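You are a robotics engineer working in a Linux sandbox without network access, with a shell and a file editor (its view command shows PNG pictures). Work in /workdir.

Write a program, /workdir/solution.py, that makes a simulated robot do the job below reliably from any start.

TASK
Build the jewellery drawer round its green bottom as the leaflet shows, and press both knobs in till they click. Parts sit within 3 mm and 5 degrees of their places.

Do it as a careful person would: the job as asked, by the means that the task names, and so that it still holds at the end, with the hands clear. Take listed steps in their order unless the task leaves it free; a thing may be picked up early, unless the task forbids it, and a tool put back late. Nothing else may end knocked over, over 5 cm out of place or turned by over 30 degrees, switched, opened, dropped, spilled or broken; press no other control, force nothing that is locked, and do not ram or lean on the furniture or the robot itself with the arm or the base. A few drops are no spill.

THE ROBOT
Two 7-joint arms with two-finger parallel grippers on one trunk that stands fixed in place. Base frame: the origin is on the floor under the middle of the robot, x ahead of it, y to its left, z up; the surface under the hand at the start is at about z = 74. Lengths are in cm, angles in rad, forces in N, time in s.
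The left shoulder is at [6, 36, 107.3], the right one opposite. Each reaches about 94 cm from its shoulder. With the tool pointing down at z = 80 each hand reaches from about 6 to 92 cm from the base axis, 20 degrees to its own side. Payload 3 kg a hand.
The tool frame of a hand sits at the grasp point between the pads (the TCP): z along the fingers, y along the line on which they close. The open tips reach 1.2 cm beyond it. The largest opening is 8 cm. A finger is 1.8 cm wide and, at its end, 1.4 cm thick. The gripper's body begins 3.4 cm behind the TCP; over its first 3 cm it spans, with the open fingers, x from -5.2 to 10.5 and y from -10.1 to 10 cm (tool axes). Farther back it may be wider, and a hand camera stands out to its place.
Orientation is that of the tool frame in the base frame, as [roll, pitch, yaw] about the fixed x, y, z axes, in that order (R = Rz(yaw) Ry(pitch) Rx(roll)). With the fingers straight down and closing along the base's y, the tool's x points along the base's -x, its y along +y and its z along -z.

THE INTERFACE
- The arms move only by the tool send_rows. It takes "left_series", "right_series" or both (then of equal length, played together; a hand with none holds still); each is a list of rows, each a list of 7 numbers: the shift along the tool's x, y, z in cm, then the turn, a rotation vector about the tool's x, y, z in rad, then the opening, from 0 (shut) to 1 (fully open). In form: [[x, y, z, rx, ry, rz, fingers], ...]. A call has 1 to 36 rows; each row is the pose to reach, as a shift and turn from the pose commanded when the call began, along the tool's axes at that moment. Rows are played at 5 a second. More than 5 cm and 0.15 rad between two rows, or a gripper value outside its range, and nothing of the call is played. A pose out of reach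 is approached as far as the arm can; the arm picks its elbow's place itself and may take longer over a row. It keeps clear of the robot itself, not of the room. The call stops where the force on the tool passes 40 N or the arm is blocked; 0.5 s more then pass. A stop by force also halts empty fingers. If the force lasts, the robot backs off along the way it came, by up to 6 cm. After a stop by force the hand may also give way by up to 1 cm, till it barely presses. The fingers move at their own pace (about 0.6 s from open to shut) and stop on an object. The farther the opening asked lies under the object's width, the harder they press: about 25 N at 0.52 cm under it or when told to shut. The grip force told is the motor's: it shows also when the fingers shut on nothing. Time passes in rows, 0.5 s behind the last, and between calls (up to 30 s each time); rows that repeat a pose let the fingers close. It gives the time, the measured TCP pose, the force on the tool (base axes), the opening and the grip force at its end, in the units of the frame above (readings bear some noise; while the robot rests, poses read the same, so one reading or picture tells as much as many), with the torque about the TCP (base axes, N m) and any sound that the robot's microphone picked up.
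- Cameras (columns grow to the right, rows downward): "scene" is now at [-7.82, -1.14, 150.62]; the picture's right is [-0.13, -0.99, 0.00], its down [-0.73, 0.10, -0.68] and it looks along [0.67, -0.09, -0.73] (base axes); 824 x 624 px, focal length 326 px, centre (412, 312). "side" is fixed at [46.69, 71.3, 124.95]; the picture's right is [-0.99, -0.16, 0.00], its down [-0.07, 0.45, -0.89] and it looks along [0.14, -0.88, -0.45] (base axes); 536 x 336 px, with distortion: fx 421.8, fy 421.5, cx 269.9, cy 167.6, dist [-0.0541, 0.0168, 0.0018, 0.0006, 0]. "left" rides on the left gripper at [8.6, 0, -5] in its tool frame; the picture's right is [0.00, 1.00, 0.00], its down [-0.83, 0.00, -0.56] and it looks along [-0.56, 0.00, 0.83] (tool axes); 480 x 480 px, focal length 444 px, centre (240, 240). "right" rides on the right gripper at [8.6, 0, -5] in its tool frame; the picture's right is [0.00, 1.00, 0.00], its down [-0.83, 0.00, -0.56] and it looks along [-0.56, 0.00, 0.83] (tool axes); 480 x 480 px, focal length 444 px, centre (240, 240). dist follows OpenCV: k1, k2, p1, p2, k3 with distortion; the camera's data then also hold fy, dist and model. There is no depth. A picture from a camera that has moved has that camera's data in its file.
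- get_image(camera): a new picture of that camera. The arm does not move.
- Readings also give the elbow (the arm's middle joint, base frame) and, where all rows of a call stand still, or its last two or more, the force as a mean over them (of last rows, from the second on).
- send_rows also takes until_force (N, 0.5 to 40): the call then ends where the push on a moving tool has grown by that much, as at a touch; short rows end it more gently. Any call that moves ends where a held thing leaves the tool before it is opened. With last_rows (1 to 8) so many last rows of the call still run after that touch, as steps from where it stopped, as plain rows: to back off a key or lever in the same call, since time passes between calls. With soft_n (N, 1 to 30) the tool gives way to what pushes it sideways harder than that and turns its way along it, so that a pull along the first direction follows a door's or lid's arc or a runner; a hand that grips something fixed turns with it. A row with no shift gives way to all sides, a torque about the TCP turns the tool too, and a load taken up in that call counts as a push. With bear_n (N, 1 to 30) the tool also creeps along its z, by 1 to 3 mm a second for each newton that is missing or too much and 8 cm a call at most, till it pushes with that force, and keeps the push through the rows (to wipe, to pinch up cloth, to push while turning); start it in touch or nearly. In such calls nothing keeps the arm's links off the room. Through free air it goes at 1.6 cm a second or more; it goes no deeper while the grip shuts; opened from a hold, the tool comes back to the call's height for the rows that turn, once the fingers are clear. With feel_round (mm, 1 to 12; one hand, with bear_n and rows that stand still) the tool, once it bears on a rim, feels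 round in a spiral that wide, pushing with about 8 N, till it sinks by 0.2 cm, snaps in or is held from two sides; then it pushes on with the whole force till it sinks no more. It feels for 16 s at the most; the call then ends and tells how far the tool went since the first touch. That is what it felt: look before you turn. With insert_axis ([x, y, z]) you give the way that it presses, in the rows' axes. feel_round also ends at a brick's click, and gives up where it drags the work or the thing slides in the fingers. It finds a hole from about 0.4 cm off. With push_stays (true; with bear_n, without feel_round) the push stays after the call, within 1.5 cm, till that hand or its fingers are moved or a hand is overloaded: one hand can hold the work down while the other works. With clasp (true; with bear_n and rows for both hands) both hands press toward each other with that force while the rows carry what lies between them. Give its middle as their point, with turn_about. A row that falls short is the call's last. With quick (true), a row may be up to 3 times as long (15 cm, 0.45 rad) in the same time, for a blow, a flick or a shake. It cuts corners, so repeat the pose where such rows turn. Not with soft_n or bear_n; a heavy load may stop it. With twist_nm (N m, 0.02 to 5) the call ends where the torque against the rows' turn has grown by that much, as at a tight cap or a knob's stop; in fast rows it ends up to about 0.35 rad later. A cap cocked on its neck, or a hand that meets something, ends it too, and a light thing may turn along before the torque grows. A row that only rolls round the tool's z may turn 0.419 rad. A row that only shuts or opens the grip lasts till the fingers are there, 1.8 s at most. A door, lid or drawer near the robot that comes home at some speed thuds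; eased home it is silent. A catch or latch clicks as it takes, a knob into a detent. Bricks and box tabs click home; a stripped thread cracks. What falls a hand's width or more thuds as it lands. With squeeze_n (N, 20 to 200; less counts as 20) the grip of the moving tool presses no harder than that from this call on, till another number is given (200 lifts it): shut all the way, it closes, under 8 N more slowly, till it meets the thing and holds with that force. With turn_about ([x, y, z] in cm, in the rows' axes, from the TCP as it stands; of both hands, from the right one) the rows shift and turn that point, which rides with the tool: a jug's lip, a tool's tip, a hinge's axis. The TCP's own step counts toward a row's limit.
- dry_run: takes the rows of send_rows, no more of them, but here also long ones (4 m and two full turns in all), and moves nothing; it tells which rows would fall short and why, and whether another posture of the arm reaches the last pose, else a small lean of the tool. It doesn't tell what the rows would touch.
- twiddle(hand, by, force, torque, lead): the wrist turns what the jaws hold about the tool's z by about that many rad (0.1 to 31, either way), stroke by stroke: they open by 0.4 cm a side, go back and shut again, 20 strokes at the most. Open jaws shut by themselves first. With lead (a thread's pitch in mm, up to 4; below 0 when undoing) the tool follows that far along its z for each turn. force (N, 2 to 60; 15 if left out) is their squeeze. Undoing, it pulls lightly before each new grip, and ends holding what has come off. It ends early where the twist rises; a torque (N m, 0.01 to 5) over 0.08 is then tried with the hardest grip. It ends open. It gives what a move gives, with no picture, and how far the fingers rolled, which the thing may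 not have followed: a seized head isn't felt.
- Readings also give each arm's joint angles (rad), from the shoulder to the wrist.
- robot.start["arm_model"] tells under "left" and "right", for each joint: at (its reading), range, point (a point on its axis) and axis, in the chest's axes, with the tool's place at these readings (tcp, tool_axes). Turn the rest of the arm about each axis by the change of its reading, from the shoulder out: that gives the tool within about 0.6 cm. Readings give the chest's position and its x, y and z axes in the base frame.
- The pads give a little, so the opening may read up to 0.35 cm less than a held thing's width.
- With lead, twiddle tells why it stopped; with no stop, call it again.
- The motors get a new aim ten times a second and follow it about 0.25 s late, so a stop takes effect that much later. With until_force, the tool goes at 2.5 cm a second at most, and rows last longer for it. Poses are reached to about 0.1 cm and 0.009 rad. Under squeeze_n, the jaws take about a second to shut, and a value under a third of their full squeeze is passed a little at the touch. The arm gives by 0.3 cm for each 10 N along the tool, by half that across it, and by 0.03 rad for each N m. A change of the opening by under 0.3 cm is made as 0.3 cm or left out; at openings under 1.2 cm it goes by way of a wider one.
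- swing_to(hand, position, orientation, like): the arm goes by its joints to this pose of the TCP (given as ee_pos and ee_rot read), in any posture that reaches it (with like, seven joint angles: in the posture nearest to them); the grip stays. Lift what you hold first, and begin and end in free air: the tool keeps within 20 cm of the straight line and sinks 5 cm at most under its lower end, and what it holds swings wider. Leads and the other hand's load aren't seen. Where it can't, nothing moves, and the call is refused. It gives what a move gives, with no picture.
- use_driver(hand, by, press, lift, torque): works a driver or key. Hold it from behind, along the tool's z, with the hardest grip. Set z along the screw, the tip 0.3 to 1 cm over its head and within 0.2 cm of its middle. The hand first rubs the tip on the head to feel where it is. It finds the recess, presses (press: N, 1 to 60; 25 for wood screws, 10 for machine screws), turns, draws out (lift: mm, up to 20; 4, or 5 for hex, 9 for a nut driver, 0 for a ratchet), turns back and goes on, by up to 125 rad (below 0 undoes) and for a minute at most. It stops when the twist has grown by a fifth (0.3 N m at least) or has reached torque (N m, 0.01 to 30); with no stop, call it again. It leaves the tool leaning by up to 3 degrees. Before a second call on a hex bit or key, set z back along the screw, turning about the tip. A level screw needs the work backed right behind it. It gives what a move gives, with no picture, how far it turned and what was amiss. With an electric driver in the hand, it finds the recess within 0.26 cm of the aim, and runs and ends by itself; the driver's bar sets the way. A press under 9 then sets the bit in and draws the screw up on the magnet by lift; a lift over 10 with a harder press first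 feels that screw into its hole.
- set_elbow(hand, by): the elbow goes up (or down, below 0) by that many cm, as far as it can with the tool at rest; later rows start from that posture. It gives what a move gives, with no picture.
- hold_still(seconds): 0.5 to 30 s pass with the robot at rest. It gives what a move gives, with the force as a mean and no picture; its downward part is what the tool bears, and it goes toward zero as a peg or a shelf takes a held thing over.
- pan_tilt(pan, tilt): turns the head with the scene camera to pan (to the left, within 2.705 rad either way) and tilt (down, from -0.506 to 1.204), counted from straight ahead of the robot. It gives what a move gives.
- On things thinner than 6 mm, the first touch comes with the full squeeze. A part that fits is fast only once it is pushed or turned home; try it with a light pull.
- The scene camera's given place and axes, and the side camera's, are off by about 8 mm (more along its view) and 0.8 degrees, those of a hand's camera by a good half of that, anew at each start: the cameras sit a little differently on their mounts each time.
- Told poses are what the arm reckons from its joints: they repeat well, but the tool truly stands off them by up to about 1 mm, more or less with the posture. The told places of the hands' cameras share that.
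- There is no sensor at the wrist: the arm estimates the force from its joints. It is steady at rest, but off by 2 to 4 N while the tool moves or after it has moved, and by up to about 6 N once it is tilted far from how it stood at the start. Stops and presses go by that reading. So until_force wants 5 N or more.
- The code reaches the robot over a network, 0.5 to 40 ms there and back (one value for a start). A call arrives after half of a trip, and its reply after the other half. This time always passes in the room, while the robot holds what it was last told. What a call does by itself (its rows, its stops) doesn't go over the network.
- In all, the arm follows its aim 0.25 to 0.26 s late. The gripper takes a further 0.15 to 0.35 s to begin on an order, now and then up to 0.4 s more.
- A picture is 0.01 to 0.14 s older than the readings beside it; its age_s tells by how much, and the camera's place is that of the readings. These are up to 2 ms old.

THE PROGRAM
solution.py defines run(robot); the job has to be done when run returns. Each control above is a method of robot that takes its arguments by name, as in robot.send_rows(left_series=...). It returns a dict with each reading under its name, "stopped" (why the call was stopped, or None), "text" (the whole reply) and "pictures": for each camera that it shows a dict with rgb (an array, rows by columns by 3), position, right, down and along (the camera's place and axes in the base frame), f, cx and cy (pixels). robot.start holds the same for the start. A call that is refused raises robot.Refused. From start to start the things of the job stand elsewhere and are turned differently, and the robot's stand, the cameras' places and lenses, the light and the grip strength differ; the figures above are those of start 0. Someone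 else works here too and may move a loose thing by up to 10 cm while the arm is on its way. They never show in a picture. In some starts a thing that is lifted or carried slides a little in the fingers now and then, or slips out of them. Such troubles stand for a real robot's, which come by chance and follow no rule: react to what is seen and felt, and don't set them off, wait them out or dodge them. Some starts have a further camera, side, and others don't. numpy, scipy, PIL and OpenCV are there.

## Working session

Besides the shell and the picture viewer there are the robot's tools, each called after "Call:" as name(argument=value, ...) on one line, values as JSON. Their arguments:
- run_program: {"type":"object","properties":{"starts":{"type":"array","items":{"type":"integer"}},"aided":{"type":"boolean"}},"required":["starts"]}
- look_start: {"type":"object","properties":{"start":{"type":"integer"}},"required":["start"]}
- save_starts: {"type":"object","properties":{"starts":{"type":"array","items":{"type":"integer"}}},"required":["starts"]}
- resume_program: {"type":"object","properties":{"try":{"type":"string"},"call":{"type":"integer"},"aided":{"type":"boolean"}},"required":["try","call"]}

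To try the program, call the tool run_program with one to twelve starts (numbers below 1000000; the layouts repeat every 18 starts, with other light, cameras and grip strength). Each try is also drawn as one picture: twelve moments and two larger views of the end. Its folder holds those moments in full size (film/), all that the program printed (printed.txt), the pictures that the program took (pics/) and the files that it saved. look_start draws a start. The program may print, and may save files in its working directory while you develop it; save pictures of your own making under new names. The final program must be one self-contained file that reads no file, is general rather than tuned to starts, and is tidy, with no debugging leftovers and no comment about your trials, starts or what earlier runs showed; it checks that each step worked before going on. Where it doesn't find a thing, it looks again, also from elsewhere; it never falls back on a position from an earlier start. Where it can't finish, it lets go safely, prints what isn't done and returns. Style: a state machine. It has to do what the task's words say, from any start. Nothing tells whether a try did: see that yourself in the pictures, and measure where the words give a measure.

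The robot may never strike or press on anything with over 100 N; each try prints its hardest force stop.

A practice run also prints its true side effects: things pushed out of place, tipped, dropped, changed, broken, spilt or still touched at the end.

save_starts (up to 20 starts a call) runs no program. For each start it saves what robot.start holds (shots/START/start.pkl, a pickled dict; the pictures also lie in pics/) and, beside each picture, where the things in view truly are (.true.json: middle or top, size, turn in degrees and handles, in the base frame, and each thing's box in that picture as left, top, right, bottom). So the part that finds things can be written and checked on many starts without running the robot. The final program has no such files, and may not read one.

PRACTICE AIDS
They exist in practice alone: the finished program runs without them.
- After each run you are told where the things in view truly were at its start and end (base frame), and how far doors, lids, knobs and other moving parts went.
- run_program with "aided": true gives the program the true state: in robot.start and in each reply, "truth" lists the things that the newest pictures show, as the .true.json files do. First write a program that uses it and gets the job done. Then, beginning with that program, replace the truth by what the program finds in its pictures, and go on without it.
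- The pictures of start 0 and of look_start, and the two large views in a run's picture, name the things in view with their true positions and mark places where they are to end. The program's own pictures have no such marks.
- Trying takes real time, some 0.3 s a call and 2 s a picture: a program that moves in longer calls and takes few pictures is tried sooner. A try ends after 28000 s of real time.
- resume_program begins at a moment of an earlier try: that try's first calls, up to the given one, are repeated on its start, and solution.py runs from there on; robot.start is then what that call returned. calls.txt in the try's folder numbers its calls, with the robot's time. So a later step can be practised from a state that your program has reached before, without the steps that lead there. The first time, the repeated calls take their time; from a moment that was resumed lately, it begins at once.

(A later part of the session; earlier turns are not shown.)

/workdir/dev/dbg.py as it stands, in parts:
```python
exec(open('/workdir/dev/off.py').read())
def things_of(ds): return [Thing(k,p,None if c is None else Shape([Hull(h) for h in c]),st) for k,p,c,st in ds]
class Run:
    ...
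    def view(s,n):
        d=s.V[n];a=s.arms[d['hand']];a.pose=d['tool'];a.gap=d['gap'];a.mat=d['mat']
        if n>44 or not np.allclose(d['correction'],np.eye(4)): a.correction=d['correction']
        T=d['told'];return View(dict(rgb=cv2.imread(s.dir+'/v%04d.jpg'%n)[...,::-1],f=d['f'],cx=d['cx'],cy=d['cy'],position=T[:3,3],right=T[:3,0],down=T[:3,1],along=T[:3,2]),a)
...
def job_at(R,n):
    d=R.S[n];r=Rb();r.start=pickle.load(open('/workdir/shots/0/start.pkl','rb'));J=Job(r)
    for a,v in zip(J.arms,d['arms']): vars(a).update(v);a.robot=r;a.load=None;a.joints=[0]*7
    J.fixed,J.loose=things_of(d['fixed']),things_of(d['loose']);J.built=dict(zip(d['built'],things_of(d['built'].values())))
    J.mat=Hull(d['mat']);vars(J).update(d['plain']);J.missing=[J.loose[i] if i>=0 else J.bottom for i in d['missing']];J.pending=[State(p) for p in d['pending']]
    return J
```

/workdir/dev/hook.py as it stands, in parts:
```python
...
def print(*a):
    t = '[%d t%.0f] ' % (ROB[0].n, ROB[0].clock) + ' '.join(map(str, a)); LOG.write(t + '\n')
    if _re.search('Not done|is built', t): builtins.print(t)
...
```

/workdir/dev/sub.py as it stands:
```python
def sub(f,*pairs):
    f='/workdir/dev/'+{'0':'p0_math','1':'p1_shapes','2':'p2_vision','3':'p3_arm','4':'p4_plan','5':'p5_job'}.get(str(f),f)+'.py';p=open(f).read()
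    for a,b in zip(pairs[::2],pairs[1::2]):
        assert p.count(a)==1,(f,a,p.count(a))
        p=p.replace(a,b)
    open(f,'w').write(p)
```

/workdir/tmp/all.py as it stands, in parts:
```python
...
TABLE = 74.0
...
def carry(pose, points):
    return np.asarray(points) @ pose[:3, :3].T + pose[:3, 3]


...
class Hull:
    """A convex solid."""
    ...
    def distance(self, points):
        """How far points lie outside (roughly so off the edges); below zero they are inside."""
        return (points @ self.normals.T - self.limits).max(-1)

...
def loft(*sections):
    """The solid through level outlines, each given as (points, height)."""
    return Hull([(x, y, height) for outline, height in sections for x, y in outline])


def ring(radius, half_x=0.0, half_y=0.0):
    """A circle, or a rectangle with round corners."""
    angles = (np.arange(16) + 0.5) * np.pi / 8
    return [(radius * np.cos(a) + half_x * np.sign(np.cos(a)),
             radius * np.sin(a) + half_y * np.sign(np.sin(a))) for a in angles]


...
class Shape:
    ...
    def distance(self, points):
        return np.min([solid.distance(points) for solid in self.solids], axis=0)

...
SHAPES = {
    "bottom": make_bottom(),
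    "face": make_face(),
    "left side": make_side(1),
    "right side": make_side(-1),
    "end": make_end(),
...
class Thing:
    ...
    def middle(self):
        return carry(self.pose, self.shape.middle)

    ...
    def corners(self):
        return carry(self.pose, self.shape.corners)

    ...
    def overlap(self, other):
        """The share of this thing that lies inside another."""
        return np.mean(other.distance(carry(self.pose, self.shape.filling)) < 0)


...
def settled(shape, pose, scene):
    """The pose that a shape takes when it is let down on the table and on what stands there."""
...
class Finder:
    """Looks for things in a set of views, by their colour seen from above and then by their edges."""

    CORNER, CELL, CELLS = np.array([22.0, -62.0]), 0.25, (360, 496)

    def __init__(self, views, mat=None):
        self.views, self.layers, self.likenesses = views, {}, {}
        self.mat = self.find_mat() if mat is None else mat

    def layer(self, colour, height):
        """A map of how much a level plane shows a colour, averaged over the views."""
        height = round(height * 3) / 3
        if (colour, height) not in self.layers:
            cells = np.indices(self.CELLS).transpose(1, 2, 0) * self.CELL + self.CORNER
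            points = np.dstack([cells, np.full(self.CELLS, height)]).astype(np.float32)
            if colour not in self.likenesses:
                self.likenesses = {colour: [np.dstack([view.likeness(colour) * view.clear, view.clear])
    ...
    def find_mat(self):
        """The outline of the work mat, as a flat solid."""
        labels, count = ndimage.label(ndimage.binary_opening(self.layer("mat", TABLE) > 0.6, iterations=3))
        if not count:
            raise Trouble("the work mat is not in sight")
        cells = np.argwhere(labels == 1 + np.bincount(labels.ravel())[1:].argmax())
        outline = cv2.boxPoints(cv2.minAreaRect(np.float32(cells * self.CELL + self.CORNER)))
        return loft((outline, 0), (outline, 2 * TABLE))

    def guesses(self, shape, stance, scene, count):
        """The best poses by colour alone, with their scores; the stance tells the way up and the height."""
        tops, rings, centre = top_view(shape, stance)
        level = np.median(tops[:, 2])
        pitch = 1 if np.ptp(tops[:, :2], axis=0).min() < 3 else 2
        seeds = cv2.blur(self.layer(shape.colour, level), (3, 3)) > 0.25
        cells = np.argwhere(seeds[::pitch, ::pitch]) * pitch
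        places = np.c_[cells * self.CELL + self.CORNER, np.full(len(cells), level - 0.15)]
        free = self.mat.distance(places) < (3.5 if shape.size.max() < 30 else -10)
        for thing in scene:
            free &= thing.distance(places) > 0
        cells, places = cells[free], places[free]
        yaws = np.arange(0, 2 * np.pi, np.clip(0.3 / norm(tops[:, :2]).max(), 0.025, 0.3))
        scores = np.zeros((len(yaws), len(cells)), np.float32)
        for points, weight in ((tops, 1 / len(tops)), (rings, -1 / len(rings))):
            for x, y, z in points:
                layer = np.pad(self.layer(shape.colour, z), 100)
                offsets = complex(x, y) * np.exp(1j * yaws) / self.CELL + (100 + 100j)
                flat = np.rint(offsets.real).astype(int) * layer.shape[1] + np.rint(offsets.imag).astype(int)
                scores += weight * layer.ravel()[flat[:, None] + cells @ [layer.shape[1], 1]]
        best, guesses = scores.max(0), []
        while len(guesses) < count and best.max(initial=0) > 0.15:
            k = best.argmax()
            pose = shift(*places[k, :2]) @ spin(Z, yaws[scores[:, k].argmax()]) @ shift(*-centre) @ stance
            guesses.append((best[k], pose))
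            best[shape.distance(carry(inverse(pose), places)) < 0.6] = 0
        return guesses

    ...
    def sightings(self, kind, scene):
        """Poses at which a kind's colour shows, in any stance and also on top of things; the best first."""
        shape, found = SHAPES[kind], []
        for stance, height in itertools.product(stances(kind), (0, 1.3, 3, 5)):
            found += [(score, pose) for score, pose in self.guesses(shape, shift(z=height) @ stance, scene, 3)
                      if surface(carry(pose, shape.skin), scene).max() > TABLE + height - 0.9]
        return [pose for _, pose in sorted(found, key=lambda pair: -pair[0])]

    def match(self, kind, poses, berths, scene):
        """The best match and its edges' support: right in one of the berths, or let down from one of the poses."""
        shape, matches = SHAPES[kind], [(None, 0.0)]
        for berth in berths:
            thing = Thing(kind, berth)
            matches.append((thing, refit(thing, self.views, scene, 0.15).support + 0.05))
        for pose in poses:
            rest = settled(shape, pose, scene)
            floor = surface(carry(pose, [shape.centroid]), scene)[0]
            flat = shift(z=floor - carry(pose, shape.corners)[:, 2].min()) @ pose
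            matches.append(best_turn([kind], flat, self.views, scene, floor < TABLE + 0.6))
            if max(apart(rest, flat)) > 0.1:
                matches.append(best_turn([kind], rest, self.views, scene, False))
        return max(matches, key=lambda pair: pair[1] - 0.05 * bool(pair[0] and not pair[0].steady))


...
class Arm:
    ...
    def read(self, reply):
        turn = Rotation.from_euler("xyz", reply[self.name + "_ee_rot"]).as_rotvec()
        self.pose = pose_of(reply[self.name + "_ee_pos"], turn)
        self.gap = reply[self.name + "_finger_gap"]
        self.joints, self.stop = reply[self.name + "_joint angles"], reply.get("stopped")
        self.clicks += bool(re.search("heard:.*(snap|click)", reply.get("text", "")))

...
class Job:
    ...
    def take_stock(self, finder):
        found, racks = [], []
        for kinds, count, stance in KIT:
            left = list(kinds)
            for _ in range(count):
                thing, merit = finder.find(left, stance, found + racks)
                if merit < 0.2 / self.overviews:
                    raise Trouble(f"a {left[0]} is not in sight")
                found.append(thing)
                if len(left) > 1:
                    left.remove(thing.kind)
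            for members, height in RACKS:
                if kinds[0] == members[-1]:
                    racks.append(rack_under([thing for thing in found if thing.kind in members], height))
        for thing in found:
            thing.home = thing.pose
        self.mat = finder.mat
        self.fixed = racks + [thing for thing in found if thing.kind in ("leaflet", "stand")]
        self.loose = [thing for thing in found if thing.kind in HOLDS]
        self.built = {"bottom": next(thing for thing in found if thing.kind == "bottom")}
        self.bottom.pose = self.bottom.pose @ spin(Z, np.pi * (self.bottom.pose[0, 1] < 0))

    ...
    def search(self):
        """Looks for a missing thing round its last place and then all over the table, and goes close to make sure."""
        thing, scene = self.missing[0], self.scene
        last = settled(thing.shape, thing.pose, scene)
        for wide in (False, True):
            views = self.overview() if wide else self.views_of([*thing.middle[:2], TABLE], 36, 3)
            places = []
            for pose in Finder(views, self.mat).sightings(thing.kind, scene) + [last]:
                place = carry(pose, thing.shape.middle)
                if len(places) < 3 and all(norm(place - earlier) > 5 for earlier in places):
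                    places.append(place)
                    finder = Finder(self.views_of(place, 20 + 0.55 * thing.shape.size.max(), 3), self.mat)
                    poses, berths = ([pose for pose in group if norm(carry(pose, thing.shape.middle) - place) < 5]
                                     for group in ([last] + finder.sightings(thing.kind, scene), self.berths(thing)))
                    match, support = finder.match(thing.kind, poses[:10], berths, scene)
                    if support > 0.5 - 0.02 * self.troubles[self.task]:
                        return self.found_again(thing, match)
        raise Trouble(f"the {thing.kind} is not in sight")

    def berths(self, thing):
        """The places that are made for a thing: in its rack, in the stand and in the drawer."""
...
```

View /workdir/tmp/a.png

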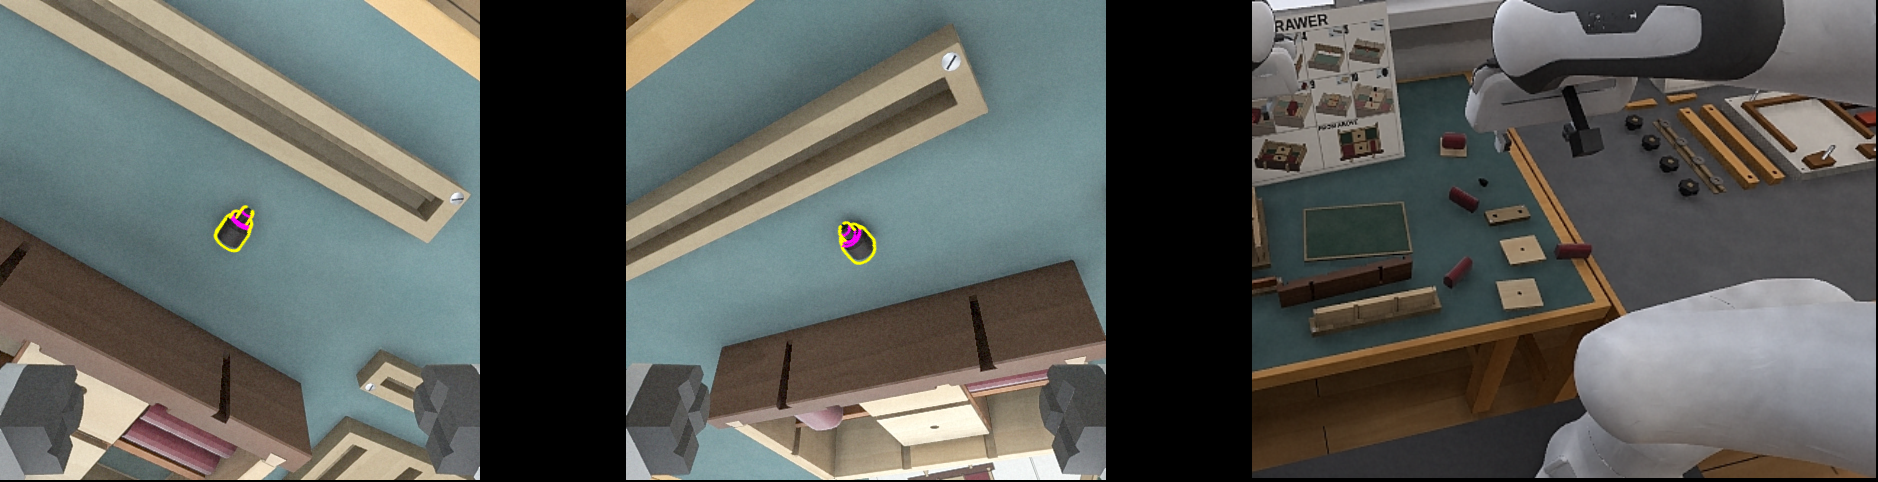

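```bash
cd /workdir && cat > tmp/e.py <<'E'
import sys,re;sys.path.insert(0,'/workdir/dev')
from sub import sub
sub(2,'''    CORNER, CELL, CELLS = np.array([22.0, -62.0]), 0.25, (360, 496)

    def __init__(self, views, mat=None):
        self.views, self.layers, self.likenesses = views, {}, {}
        self.mat = self.find_mat() if mat is None else mat
''','''    CORNER, CELL, CELLS = np.array([20.0, -68.0]), 0.25, (368, 544)

    def __init__(self, views, area=None):
        self.views, self.layers, self.likenesses = views, {}, {}
        self.area = self.find_mat() if area is None else area
''','free = self.mat.distance(places)','free = self.area.distance(places)',
'''        return max(matches, key=lambda pair: pair[1] - 0.05 * bool(pair[0] and not pair[0].steady))
''','''        matches = [pair for pair in matches if all(pair[0].overlap(other) < 0.45 for other in scene)]
        return max(matches, key=lambda pair: pair[1] - 0.05 * (not pair[0].steady), default=(None, 0.0))
''','shape, matches = SHAPES[kind], [(None, 0.0)]','shape, matches = SHAPES[kind], []')
sub(5,'self.mat = finder.mat','self.mat = finder.area','''        last = settled(thing.shape, thing.pose, scene)
''','''        last = settled(thing.shape, thing.pose, scene)
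        area = Hull([*self.mat.corners, *(thing.middle[:2] + ring(11)) @ np.eye(2, 3)] + [])
''','Finder(views, self.mat).sightings','Finder(views, area).sightings','3), self.mat)','3), area)')
sub(5,'''        area = Hull([*self.mat.corners, *(thing.middle[:2] + ring(11)) @ np.eye(2, 3)] + [])
''','''        outline = [*self.mat.corners[:, :2], *(thing.middle[:2] + ring(11))]
        area = upright_solid(outline)
''')
sub(5,'''        outline = [*self.mat.corners[:, :2], *(thing.middle[:2] + ring(11))]
        area = upright_solid(outline)
''','''        area = region([*self.mat.corners[:, :2], *(thing.middle[:2] + ring(11))])
''')
sub(1,'def ring(radius','''def region(outline):
    """A part of the table with all that lies above and below it."""
    return loft((outline, 0), (outline, 2 * TABLE))


def ring(radius''')
sub(2,'''        outline = cv2.boxPoints(cv2.minAreaRect(np.float32(cells * self.CELL + self.CORNER)))
        return loft((outline, 0), (outline, 2 * TABLE))''','''        return region(cv2.boxPoints(cv2.minAreaRect(np.float32(cells * self.CELL + self.CORNER))))''','"""The outline of the work mat, as a flat solid."""','"""The region that the work mat covers."""')
E
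python3 tmp/e.py; cat > tmp/q.py <<'E'
exec(open('/workdir/dev/dbg.py').read())
R=Run('018_start45');J=job_at(R,617);t=J.missing[0];print(t.middle);sc=J.scene
area = region([*J.mat.corners[:, :2], *(t.middle[:2] + ring(11))])
for ns in ((622,624,626),(640,642,644),[n for n in R.V if 648<n<692]):
    F=Finder([R.view(n) for n in ns],area);S=F.sightings('knob',sc);print([carry(p,t.shape.middle).round(1).tolist() for p in S[:8]])
    m,s=F.match('knob',S[:6],J.berths(t),sc);print(m.middle,m.steady,s)
E
python3 tmp/q.py
```

```text
[ 51.851 -43.652  75.485]
[[48.5, -53.2, 74.9], [48.5, -53.3, 74.7], [47.0, -23.8, 74.7], [46.5, -23.2, 74.9], [47.8, -23.8, 74.9]]
[ 48.93  -53.341  74.667] True 0.7519942033761476
[[49.0, -53.2, 74.9], [49.3, -53.3, 74.7], [48.5, -23.2, 74.7], [49.0, -24.0, 74.9], [47.2, -24.0, 74.9], [47.2, -24.0, 74.7]]
[ 49.078 -53.4    74.667] True 0.6176452911696548
[[48.8, -53.2, 74.9], [49.0, -53.3, 74.7], [41.7, -8.5, 74.7], [42.0, -9.5, 76.2], [42.3, -9.2, 76.0], [29.2, -13.8, 74.9], [29.0, 13.8, 74.7], [28.0, 16.2, 74.9]]
[ 48.948 -53.385  74.667] True 0.6708612170327987
```

```bash
cd /workdir && ls && ls dev tmp | head -100 && cat dev/build.py && wc -l dev/p*.py
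```

```text
dev
pics
runs
shots
solution.py
start0
tmp
dev:
ba.py
base0.py
build.py
cal3.pkl
ctx.py
dbg.py
ex1.py
ex2.py
ex3.py
ex4.py
ex5.py
ex6.py
hook.py
layouts.py
meas.py
mont.py
off.py
p0_math.py
p1_shapes.py
p2_vision.py
p3_arm.py
p4_plan.py
p5_job.py
score.py
sub.py

tmp:
a.png
a.txt
all.py
b.png
b.txt
c1.py
c2.py
cal0.pkl
cal19.pkl
cal20.pkl
cal22.pkl
cal24.pkl
cal25.pkl
cal28.pkl
cal29.pkl
cal31.pkl
cal33.pkl
e.py
fixsnap.py
lay0.png
lay1.png
lay2.png
m.png
mc.py
o1
o1.txt
o2
o2.txt
old015
p5_prev.py
q.py
scene0.pkl
scene19.pkl
scene20.pkl
scene22.pkl
scene24.pkl
scene25.pkl
scene28.pkl
scene29.pkl
scene31.pkl
scene33.pkl
stock0.pkl
stock19.pkl
stock20.pkl
stock22.pkl
stock24.pkl
stock25.pkl
stock28.pkl
stock29.pkl
stock31.pkl
stock33.pkl
t1.py
t2.py
t3.py
t4.py
t5.py
t6.py
t7.py
t8.py
v.py
w1.py
x_cal.py
#!/usr/bin/env python3
# build.py [final] [stop=NAME] [resume=RUNDIR:CALL]
import sys,glob,pickle,base64
src=''.join(open(f).read() for f in sorted(glob.glob('/workdir/dev/p[0-9]_*.py')))
a=dict(x.split('=') if '=' in x else (x,1) for x in sys.argv[1:])
if 'final' in a: src=''.join(l for l in src.splitlines(True) if not l.rstrip().endswith('# DEV'))
else:
    r='None'
    if 'resume' in a:
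        d,n=a['resume'].split(':');S=pickle.load(open(glob.glob(f'/workdir/runs/{d}*/debug.pkl')[0],'rb'))['snaps'];r=S[int(n)]
        r="__import__('pickle').loads(__import__('base64').b64decode(%r))"%base64.b64encode(pickle.dumps(r))
    src+='\nRESUME=%s\nSTOP=%r\n'%(r,a.get('stop'))+open('/workdir/dev/hook.py').read()
    if 'extra' in a: src+=open(a['extra']).read()
compile(src,'s','exec');open('/workdir/solution.py','w').write(src);print(len(src.split('\n')),'lines')
   113 dev/p0_math.py
   402 dev/p1_shapes.py
   430 dev/p2_vision.py
   208 dev/p3_arm.py
   463 dev/p4_plan.py
   724 dev/p5_job.py
  2340 total
```

```bash
cd /workdir && cat dev/p5_job.py | head -400
```

```text
# ---------------------------------------------------------------------------------------- the job

class State(enum.Enum):
    """The states of the job; each names the method of Job that carries it out."""
    SURVEY = "survey"
    REVIEW = "review"
    SEARCH = "search"
    PLAN = "plan"
    SLIDE_BOTTOM = "slide_bottom"
    PICK = "pick"
    HOLD_OUT = "hold_out"
    SET_DOWN = "set_down"
    APPROACH = "approach"
    ALIGN = "align"
    LOWER = "lower"
    SNAP_IN = "snap_in"
    LET_GO = "let_go"
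    PRESS_HOME = "press_home"
    CHECK = "check"
    PUT_BACK = "put_back"
    RELEASE = "release"
    FINISH = "finish"
    DONE = "done"


class Job:
    """The state machine. Each state returns the next one, or raises Trouble and leaves that to recover."""

    ROUNDS, TROUBLES = 24, 10  # what one step of the leaflet may take at the most
    NUDGES = ((0, 0), (0, 0), (0.08, 0), (-0.08, 0), (0, 0.08), (0, -0.08))

    def __init__(self, robot):
        self.arms = [Arm(robot, "left"), Arm(robot, "right")]
        self.fixed, self.loose, self.built = [], [], {}
        self.missing, self.stuck, self.pending = [], [], []
        self.mat = self.site = self.move = self.doubtful = None
        self.approved, self.clicked, self.proud = set(), set(), {}
        self.rounds, self.troubles, self.overviews = collections.Counter(), collections.Counter(), 0

    def run(self, state=State.SURVEY):
        while state is not State.DONE:
            try:
                state = getattr(self, state.value)()
            except Exception as trouble:
                state = self.recover(state, trouble)
        undone = [step.name for step in STEPS if not self.done(step)]
        print("Not done: " + ", ".join(undone) if undone else "The drawer is built and both knobs have clicked.")

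    @property
    def arm(self):
        """The working arm."""
        return self.arms[0]

    @property
    def holder(self):
        """The arm that holds something, if one does."""
        return next((arm for arm in self.arms if arm.load), None)

    @property
    def scene(self):
        things = [*self.fixed, *self.loose, *self.built.values()]
        return [thing for thing in things if thing not in self.missing] + [arm.hand() for arm in self.arms[1:] if arm.load]

    @property
    def step(self):
        """The first step of the leaflet whose part is not in the drawer."""
        return next((step for step in STEPS if step.name not in self.built), None)

    @property
    def task(self):
        return self.step.name if self.step else "last check"

    @property
    def bottom(self):
        return self.built["bottom"]

    @property
    def stand(self):
        return next(thing for thing in self.fixed if thing.kind == "stand")

    def done(self, step):
        return step.name in self.approved and (step.kind != "knob" or step.name in self.clicked)

    def others(self, thing):
        return [other for other in self.scene if other is not thing]

    # -- getting about

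    def use(self, arm):
        """Makes an arm the working one, with the other out of the way unless it holds something out."""
        if arm is not self.arm:
            if not self.arm.load:
                self.travel(self.arm.rest)
            self.arms.reverse()
        return arm

    def partner(self, arm):
        return self.arms[arm is self.arm]

    def travel(self, goal, opening=8.0):
        """Takes the working hand up, across and down to a pose; empty fingers are set once they are clear."""
        arm = self.arm
        opening = arm.opening if arm.load else opening
        route = plan_route(arm, goal, arm.gap if arm.load else opening, self.others(arm.load and arm.load.thing))
        if apart(arm.aim, route[0])[0] > 0.1:
            arm.go(route[0], stride=1.5, dwell=0)
        arm.opening = opening
        low = apart(route[-2], goal)[0] > 0.1
        arm.go(*route[1:-1], stride=3.0 if arm.load else 4.0, dwell=0 if low else 2)
        if low:
            arm.go(goal, stride=1.2, dwell=2)

    def untwist(self):
        """Sets an arm right whose elbow has wandered far to one side."""
        for arm in list(self.arms):
            if abs(arm.joints[2]) > 1.0 and not arm.load:
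                self.travel(self.use(arm).rest)
                arm.untwist()

    def views_of(self, target, distance, count):
        """Pictures of a point from some sides, by the working arm if it gets there."""
        self.untwist()
        options = []
        for arm in self.arms:
            if not options or len(options[0][1]) < count:
                options.append((arm, list(itertools.islice(vantages(arm, self.partner(arm), target, distance, self.scene), count))))
        arm, poses = max(options, key=lambda option: len(option[1]))
        if not poses:
            raise Trouble("no camera gets a view of the place")
        self.use(arm)
        views = []
        for pose in poses:
            self.travel(pose)
            views.append(arm.look())
        return views

    def overview(self):
        """Pictures of the whole table by both hands, from above all that stands on it; each time from other places."""
        dx, dy, twist = ((0, 0, 0), (-3, 4, 0.3), (-2, -3, -0.3))[self.overviews % 3]
        self.overviews += 1
        views = []
        for arm in self.arms:
            arm.move(shift(z=max(105 - arm.pose[2, 3], 0)) @ arm.aim)
            arm.opening = 5.0
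            arm.go(arm.rest)
        for arm in self.arms:
            for x, y, distance, yaw, slant in (
                    (45, 33, 39.5, 0, 0), (62, 33, 39.5, 0, 0.1), (82, 33, 42, 0, 0.42), (80, 10, 42.5, 0, 0.46),
                    (62, 10, 40, 0, 0.15), (45, 10, 39.5, 0, 0), (56, 8, 41, -1.3, 0.2), (64, 5, 44, -2.4, 0.5),
                    (72, 15, 44, -0.6, 0.55), (66, 28, 42, 1.0, 0.3)):
                target = (x + dx, (y + dy) * arm.side, TABLE)
                arm.move(arm.aiming(target, distance, (yaw + twist * (not yaw)) * arm.side, slant), dwell=2)
                views.append(arm.look())
            arm.go(arm.rest)
        return views

    # -- states: finding things

    def survey(self):
        """Calibrates the hand cameras and finds the whole kit."""
        views = self.overview()
        for arm in self.arms:
            own = [view for view in views if view.arm is arm]
            arm.mount = mean_pose([inverse(view.tool) @ view.told for view in own])
            calibrate(arm, own)
        self.take_stock(Finder(views))
        return State.PLAN

    def take_stock(self, finder):
        found, racks = [], []
        for kinds, count, stance in KIT:
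            left = list(kinds)
            for _ in range(count):
                thing, merit = finder.find(left, stance, found + racks)
                if merit < 0.2 / self.overviews:
                    raise Trouble(f"a {left[0]} is not in sight")
                found.append(thing)
                if len(left) > 1:
                    left.remove(thing.kind)
            for members, height in RACKS:
                if kinds[0] == members[-1]:
                    racks.append(rack_under([thing for thing in found if thing.kind in members], height))
        for thing in found:
            thing.home = thing.pose
        self.mat = finder.area
        self.fixed = racks + [thing for thing in found if thing.kind in ("leaflet", "stand")]
        self.loose = [thing for thing in found if thing.kind in HOLDS]
        self.built = {"bottom": next(thing for thing in found if thing.kind == "bottom")}
        self.bottom.pose = self.bottom.pose @ spin(Z, np.pi * (self.bottom.pose[0, 1] < 0))

    def review(self):
        """Looks over the whole table for things that are no longer where they were."""
        views = self.overview()
        for thing in self.loose:
            if thing not in self.missing and refit(replace(thing), views, self.others(thing), 0.1).support < 0.35:
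                self.missing.append(thing)
        return State.PLAN

    def search(self):
        """Looks for a missing thing round its last place and then all over the table, and goes close to make sure."""
        thing, scene = self.missing[0], self.scene
        last = settled(thing.shape, thing.pose, scene)
        area = region([*self.mat.corners[:, :2], *(thing.middle[:2] + ring(11))])
        for wide in (False, True):
            views = self.overview() if wide else self.views_of([*thing.middle[:2], TABLE], 36, 3)
            places = []
            for pose in Finder(views, area).sightings(thing.kind, scene) + [last]:
                place = carry(pose, thing.shape.middle)
                if len(places) < 3 and all(norm(place - earlier) > 5 for earlier in places):
                    places.append(place)
                    finder = Finder(self.views_of(place, 20 + 0.55 * thing.shape.size.max(), 3), area)
                    poses, berths = ([pose for pose in group if norm(carry(pose, thing.shape.middle) - place) < 5]
                                     for group in ([last] + finder.sightings(thing.kind, scene), self.berths(thing)))
                    match, support = finder.match(thing.kind, poses[:10], berths, scene)
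                    if support > 0.5 - 0.02 * self.troubles[self.task]:
                        return self.found_again(thing, match)
        raise Trouble(f"the {thing.kind} is not in sight")

    def berths(self, thing):
        """The places that are made for a thing: in its rack, in the stand and in the drawer."""
        poses = [thing.home]
        if thing.kind == "knob":
            poses += [self.stand.pose @ hole for hole in HOLES]
        if self.step and self.step.kind == thing.kind:
            poses.append(guided_pose(self.step, self.built))
        return poses

    def found_again(self, thing, match):
        """Takes note of where a thing is; one that has come to rest in its seat counts as built in."""
        print(f"found the {thing.kind} at {match.middle.round(1)}")
        self.missing.remove(thing)
        if norm(match.middle - thing.middle) > 1:
            thing.failures.clear()
            self.stuck.clear()
        if thing is not self.bottom:
            thing.pose, thing.steady = match.pose, match.steady
            step = self.step
            if (step and step.kind == thing.kind and thing.upright and misfit(step, thing, self.built) < 0.9
                    and abs(thing.pose[2, 3] - TABLE - step.place[2]) < 0.3):
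                self.build_in(step, thing)
                return State.CHECK
            return State.PLAN
        ahead = thing.pose[:3, 1] if len(self.built) > 1 else X
        motion = match.pose @ spin(Z, np.pi * (match.pose[:3, 1] @ ahead < 0)) @ inverse(thing.pose)
        for part in self.built.values():
            part.pose = motion @ part.pose
        self.site = None
        self.approved.clear()
        self.pending = [State.CHECK, State.REVIEW]
        return State.PLAN

    def build_in(self, step, thing):
        self.loose.remove(thing)
        self.built[step.name] = thing
        thing.pose, thing.steady = shift(z=TABLE + step.place[2] - thing.pose[2, 3]) @ level(thing.pose), True

    def track(self, thing, views, reach):
        """Measures a resting thing anew, and makes sure that it is there."""
        start, lenience = thing.pose, 0.85 ** len(thing.failures)
        fit = refit(thing, views, self.scene, reach)
        if fit.support < 0.42 * lenience or (thing.steady and fit.weakest < 0.25 * lenience):
            thing.pose = start
            raise Lost(thing, "is not where it was")

    # -- states: deciding what comes next

    def plan(self):
        """Chooses between searching, clearing the site, sliding the bottom and the leaflet's next step."""
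        step = self.step
        self.rounds[self.task] += 1
        if self.rounds[self.task] > self.ROUNDS or self.troubles[self.task] > self.TROUBLES:
            return State.FINISH
        if self.holder:
            self.use(self.partner(self.holder))
            return self.begin(self.moves_from_hand(step))
        self.untwist()
        if self.missing:
            return State.SEARCH
        if self.pending:
            return self.pending.pop()
        if step is None:
            return State.FINISH
        racks = [thing for thing in self.fixed if thing.kind == "rack"]
        free = [thing for thing in self.loose if room(thing.corners, racks) > -0.2]
        if len(self.built) == 1 and "bottom" not in self.approved:
            return self.clear_site(free)
        self.site = self.bottom.pose
        obstacles = in_the_way(free, self.site, self.site)
        things = sorted((thing for thing in self.loose if thing.kind == step.kind), key=lambda thing: (
            len(thing.failures) // 3, thing not in obstacles, not thing.upright, norm(thing.middle - self.site[:3, 3])))
        return self.begin(itertools.chain(
            *[self.moves_aside(thing, self.arms) for thing in obstacles if thing not in things],
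            *[self.moves_onward(thing, step, self.arms) for thing in things],
            *[self.moves_to_hand(thing) for thing in things],
            *[self.moves_aside(thing, self.arms, step) for thing in things]))

    def clear_site(self, free):
        """Chooses the site and takes away what is in the way; if that cannot be done, it chooses another."""
        if self.site is None:
            movable = [thing for thing in free if thing not in self.stuck]
            self.site = plan_site(self.bottom, movable, self.fixed + self.stuck, self.arms)
        obstacles = in_the_way(free, self.bottom.pose, self.site)
        if not obstacles:
            return State.SLIDE_BOTTOM
        try:
            return self.begin(itertools.chain(*[self.moves_aside(thing, self.arms) for thing in obstacles]))
        except Trouble:
            self.site, self.stuck = None, self.stuck + obstacles
            raise

    def begin(self, moves):
        """Takes the first of the moves that its arm can make."""
        for move in itertools.islice(moves, 60):
            pick, place = move.grip.on(move.thing), move.seat.locate() @ move.grip.tool
            goals = [pick @ shift(z=-9), pick, shift(z=move.seat.entry + 5) @ place, shift(z=move.seat.release) @ place]
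            if move.arm.reaches(self.partner(move.arm), *goals):
                self.move = move
                return State.PICK
        raise Trouble("the hands find no way to move the next part")

    def moves_onward(self, thing, step, arms):
        """Moves that take an upright part into the drawer, or a lying knob into the stand."""
        scene = self.others(thing)
        if thing.upright:
            count = LIKE_TURNED.get(step.kind, 1)
            seats = [Seat(lambda turn=turn: guided_pose(step, self.built) @ spin(Z, turn), list(self.built.values()),
                          step.entry, step.release, step)
                     for turn in np.arange(count) * 2 * np.pi / count]
            yield from plan_moves(thing, upright_grips(step.kind, step.hold), seats, arms, scene)
        elif thing.kind == "knob" and abs(thing.pose[2, 2]) < 0.3:
            thing.pose = thing.pose @ spin(Z, np.arctan2(-thing.pose[2, 1], -thing.pose[2, 0]))
            for leans, askew in (((0.85, 0.75), 0.1), ((-0.5,), 0.12), ((0.65, -0.4), 0.22)):
                yield from itertools.islice(plan_moves(thing, knob_grips(leans), self.stand_seats(askew), arms, scene), 8)

    def stand_seats(self, lean):
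        """The free holes of the stand, for a knob that comes leaning toward the upright hand."""
        stand, askew = self.stand, shift(z=0.45) @ spin(Y, lean) @ shift(z=-0.45)
        return [Seat(lambda pose=hole @ spin(Z, turn) @ askew: stand.pose @ pose, [stand], 0.7, 0.28, rests=inverse(askew))
                for hole in HOLES if room(carry(stand.pose @ hole, [[0, 0, 1.4]]), self.loose) > 1
                for turn in np.arange(12) * np.pi / 6]

    def moves_to_hand(self, thing):
        """Moves that take a lying board by its edges and hold it out upright for the other hand."""
        if thing.shape.size.max() < 10 or abs(thing.pose[2, 2]) > 0.7:
            return
        scene, length = self.others(thing), thing.shape.size.argmax()
        grips = [grip for grip in square_grips(thing) if abs(grip.tool[2, 1]) > 0.99
                 and abs(grip.tool[length, 3] - HOLDS[thing.kind][0][0][length]) > 5.9]
        for grip in usable(thing, with_skews(thing, grips), self.arms, scene):
            for arm in self.arms:
                tools = [shift(x, y * arm.side, 92) @ spin(X, arm.side * np.pi / 2) @ spin(Z, roll)
                         for x, y, roll in itertools.product((58, 50, 66), (0, 12, -12), (0, np.pi))]
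                seats = [Seat(lambda pose=tool @ inverse(grip.tool): pose, offer=True,
                              cost=-0.1 * min(norm(tool[:2, 3] - self.site[:2, 3]), 20))
                         for tool in tools if (tool @ inverse(grip.tool))[2, 2] > 0]
                yield from itertools.islice(plan_moves(thing, [grip], seats, [arm], scene), 3)

    def moves_from_hand(self, step):
        """Moves by which the free hand takes over the board that the other holds out."""
        thing = self.holder.load.thing
        if step and thing.kind == step.kind:
            yield from self.moves_onward(thing, step, [self.arm])
        yield from self.moves_aside(thing, [self.arm], grips=list(upright_grips(thing.kind, 0)))

    def moves_aside(self, thing, arms, step=None, grips=None):
        """Moves that lay a thing on a free spot: more upright if that can be, and so that a step can go on."""
        scene = self.others(thing)
        crowd = scene + [Thing("site", pose, BUILDING_SITE) for pose in (self.site, self.bottom.pose) if pose is not None]
        options = stances(thing.kind)
        present = max(options, key=lambda stance: stance[2, :3] @ thing.pose[2, :3])
        for stance in [stance for stance in options if stance[2, 2] > present[2, 2] + 0.3] + [present]:
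            places = free_places(thing, stance, self.mat, crowd, arms)
            landed = [replace(grip, landing=landing(thing.shape, grip, stance)) for grip in grips or square_grips(thing)]
            landed = [grip for grip in landed if grip.landing is not None]
            for grip in usable(thing, landed if grips else with_skews(thing, landed), arms, scene):
                seats = [Seat(lambda pose=place @ grip.landing: pose, rests=inverse(grip.landing) @ stance, cost=cost)
                         for cost, place in places]
                moves = itertools.islice(plan_moves(thing, [grip], seats, arms, scene), 60)
                yield from itertools.islice((move for move in moves if not step or stance is not options[0]
                                             or self.leads_on(thing, move.seat.locate() @ move.seat.rests, step)), 5)

    def leads_on(self, thing, pose, step):
        """Whether a step could go on if a thing lay at a pose."""
        before, thing.pose = thing.pose, pose
        move = next(self.moves_onward(thing, step, self.arms), None)
        thing.pose = before
        return move is not None

    # -- states: moving things

    def slide_bottom(self):
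        """Draws the bottom to the site under the fingertips, stroke by stroke."""
        bottom = self.bottom
        for stroke in range(16):
            self.track(bottom, self.views_of(bottom.middle, 30, 1), 0.7 if stroke else 0.3)
            if off_site(bottom.pose, self.site) < 0.7:
                self.site = bottom.pose
                self.approved.add("bottom")
```

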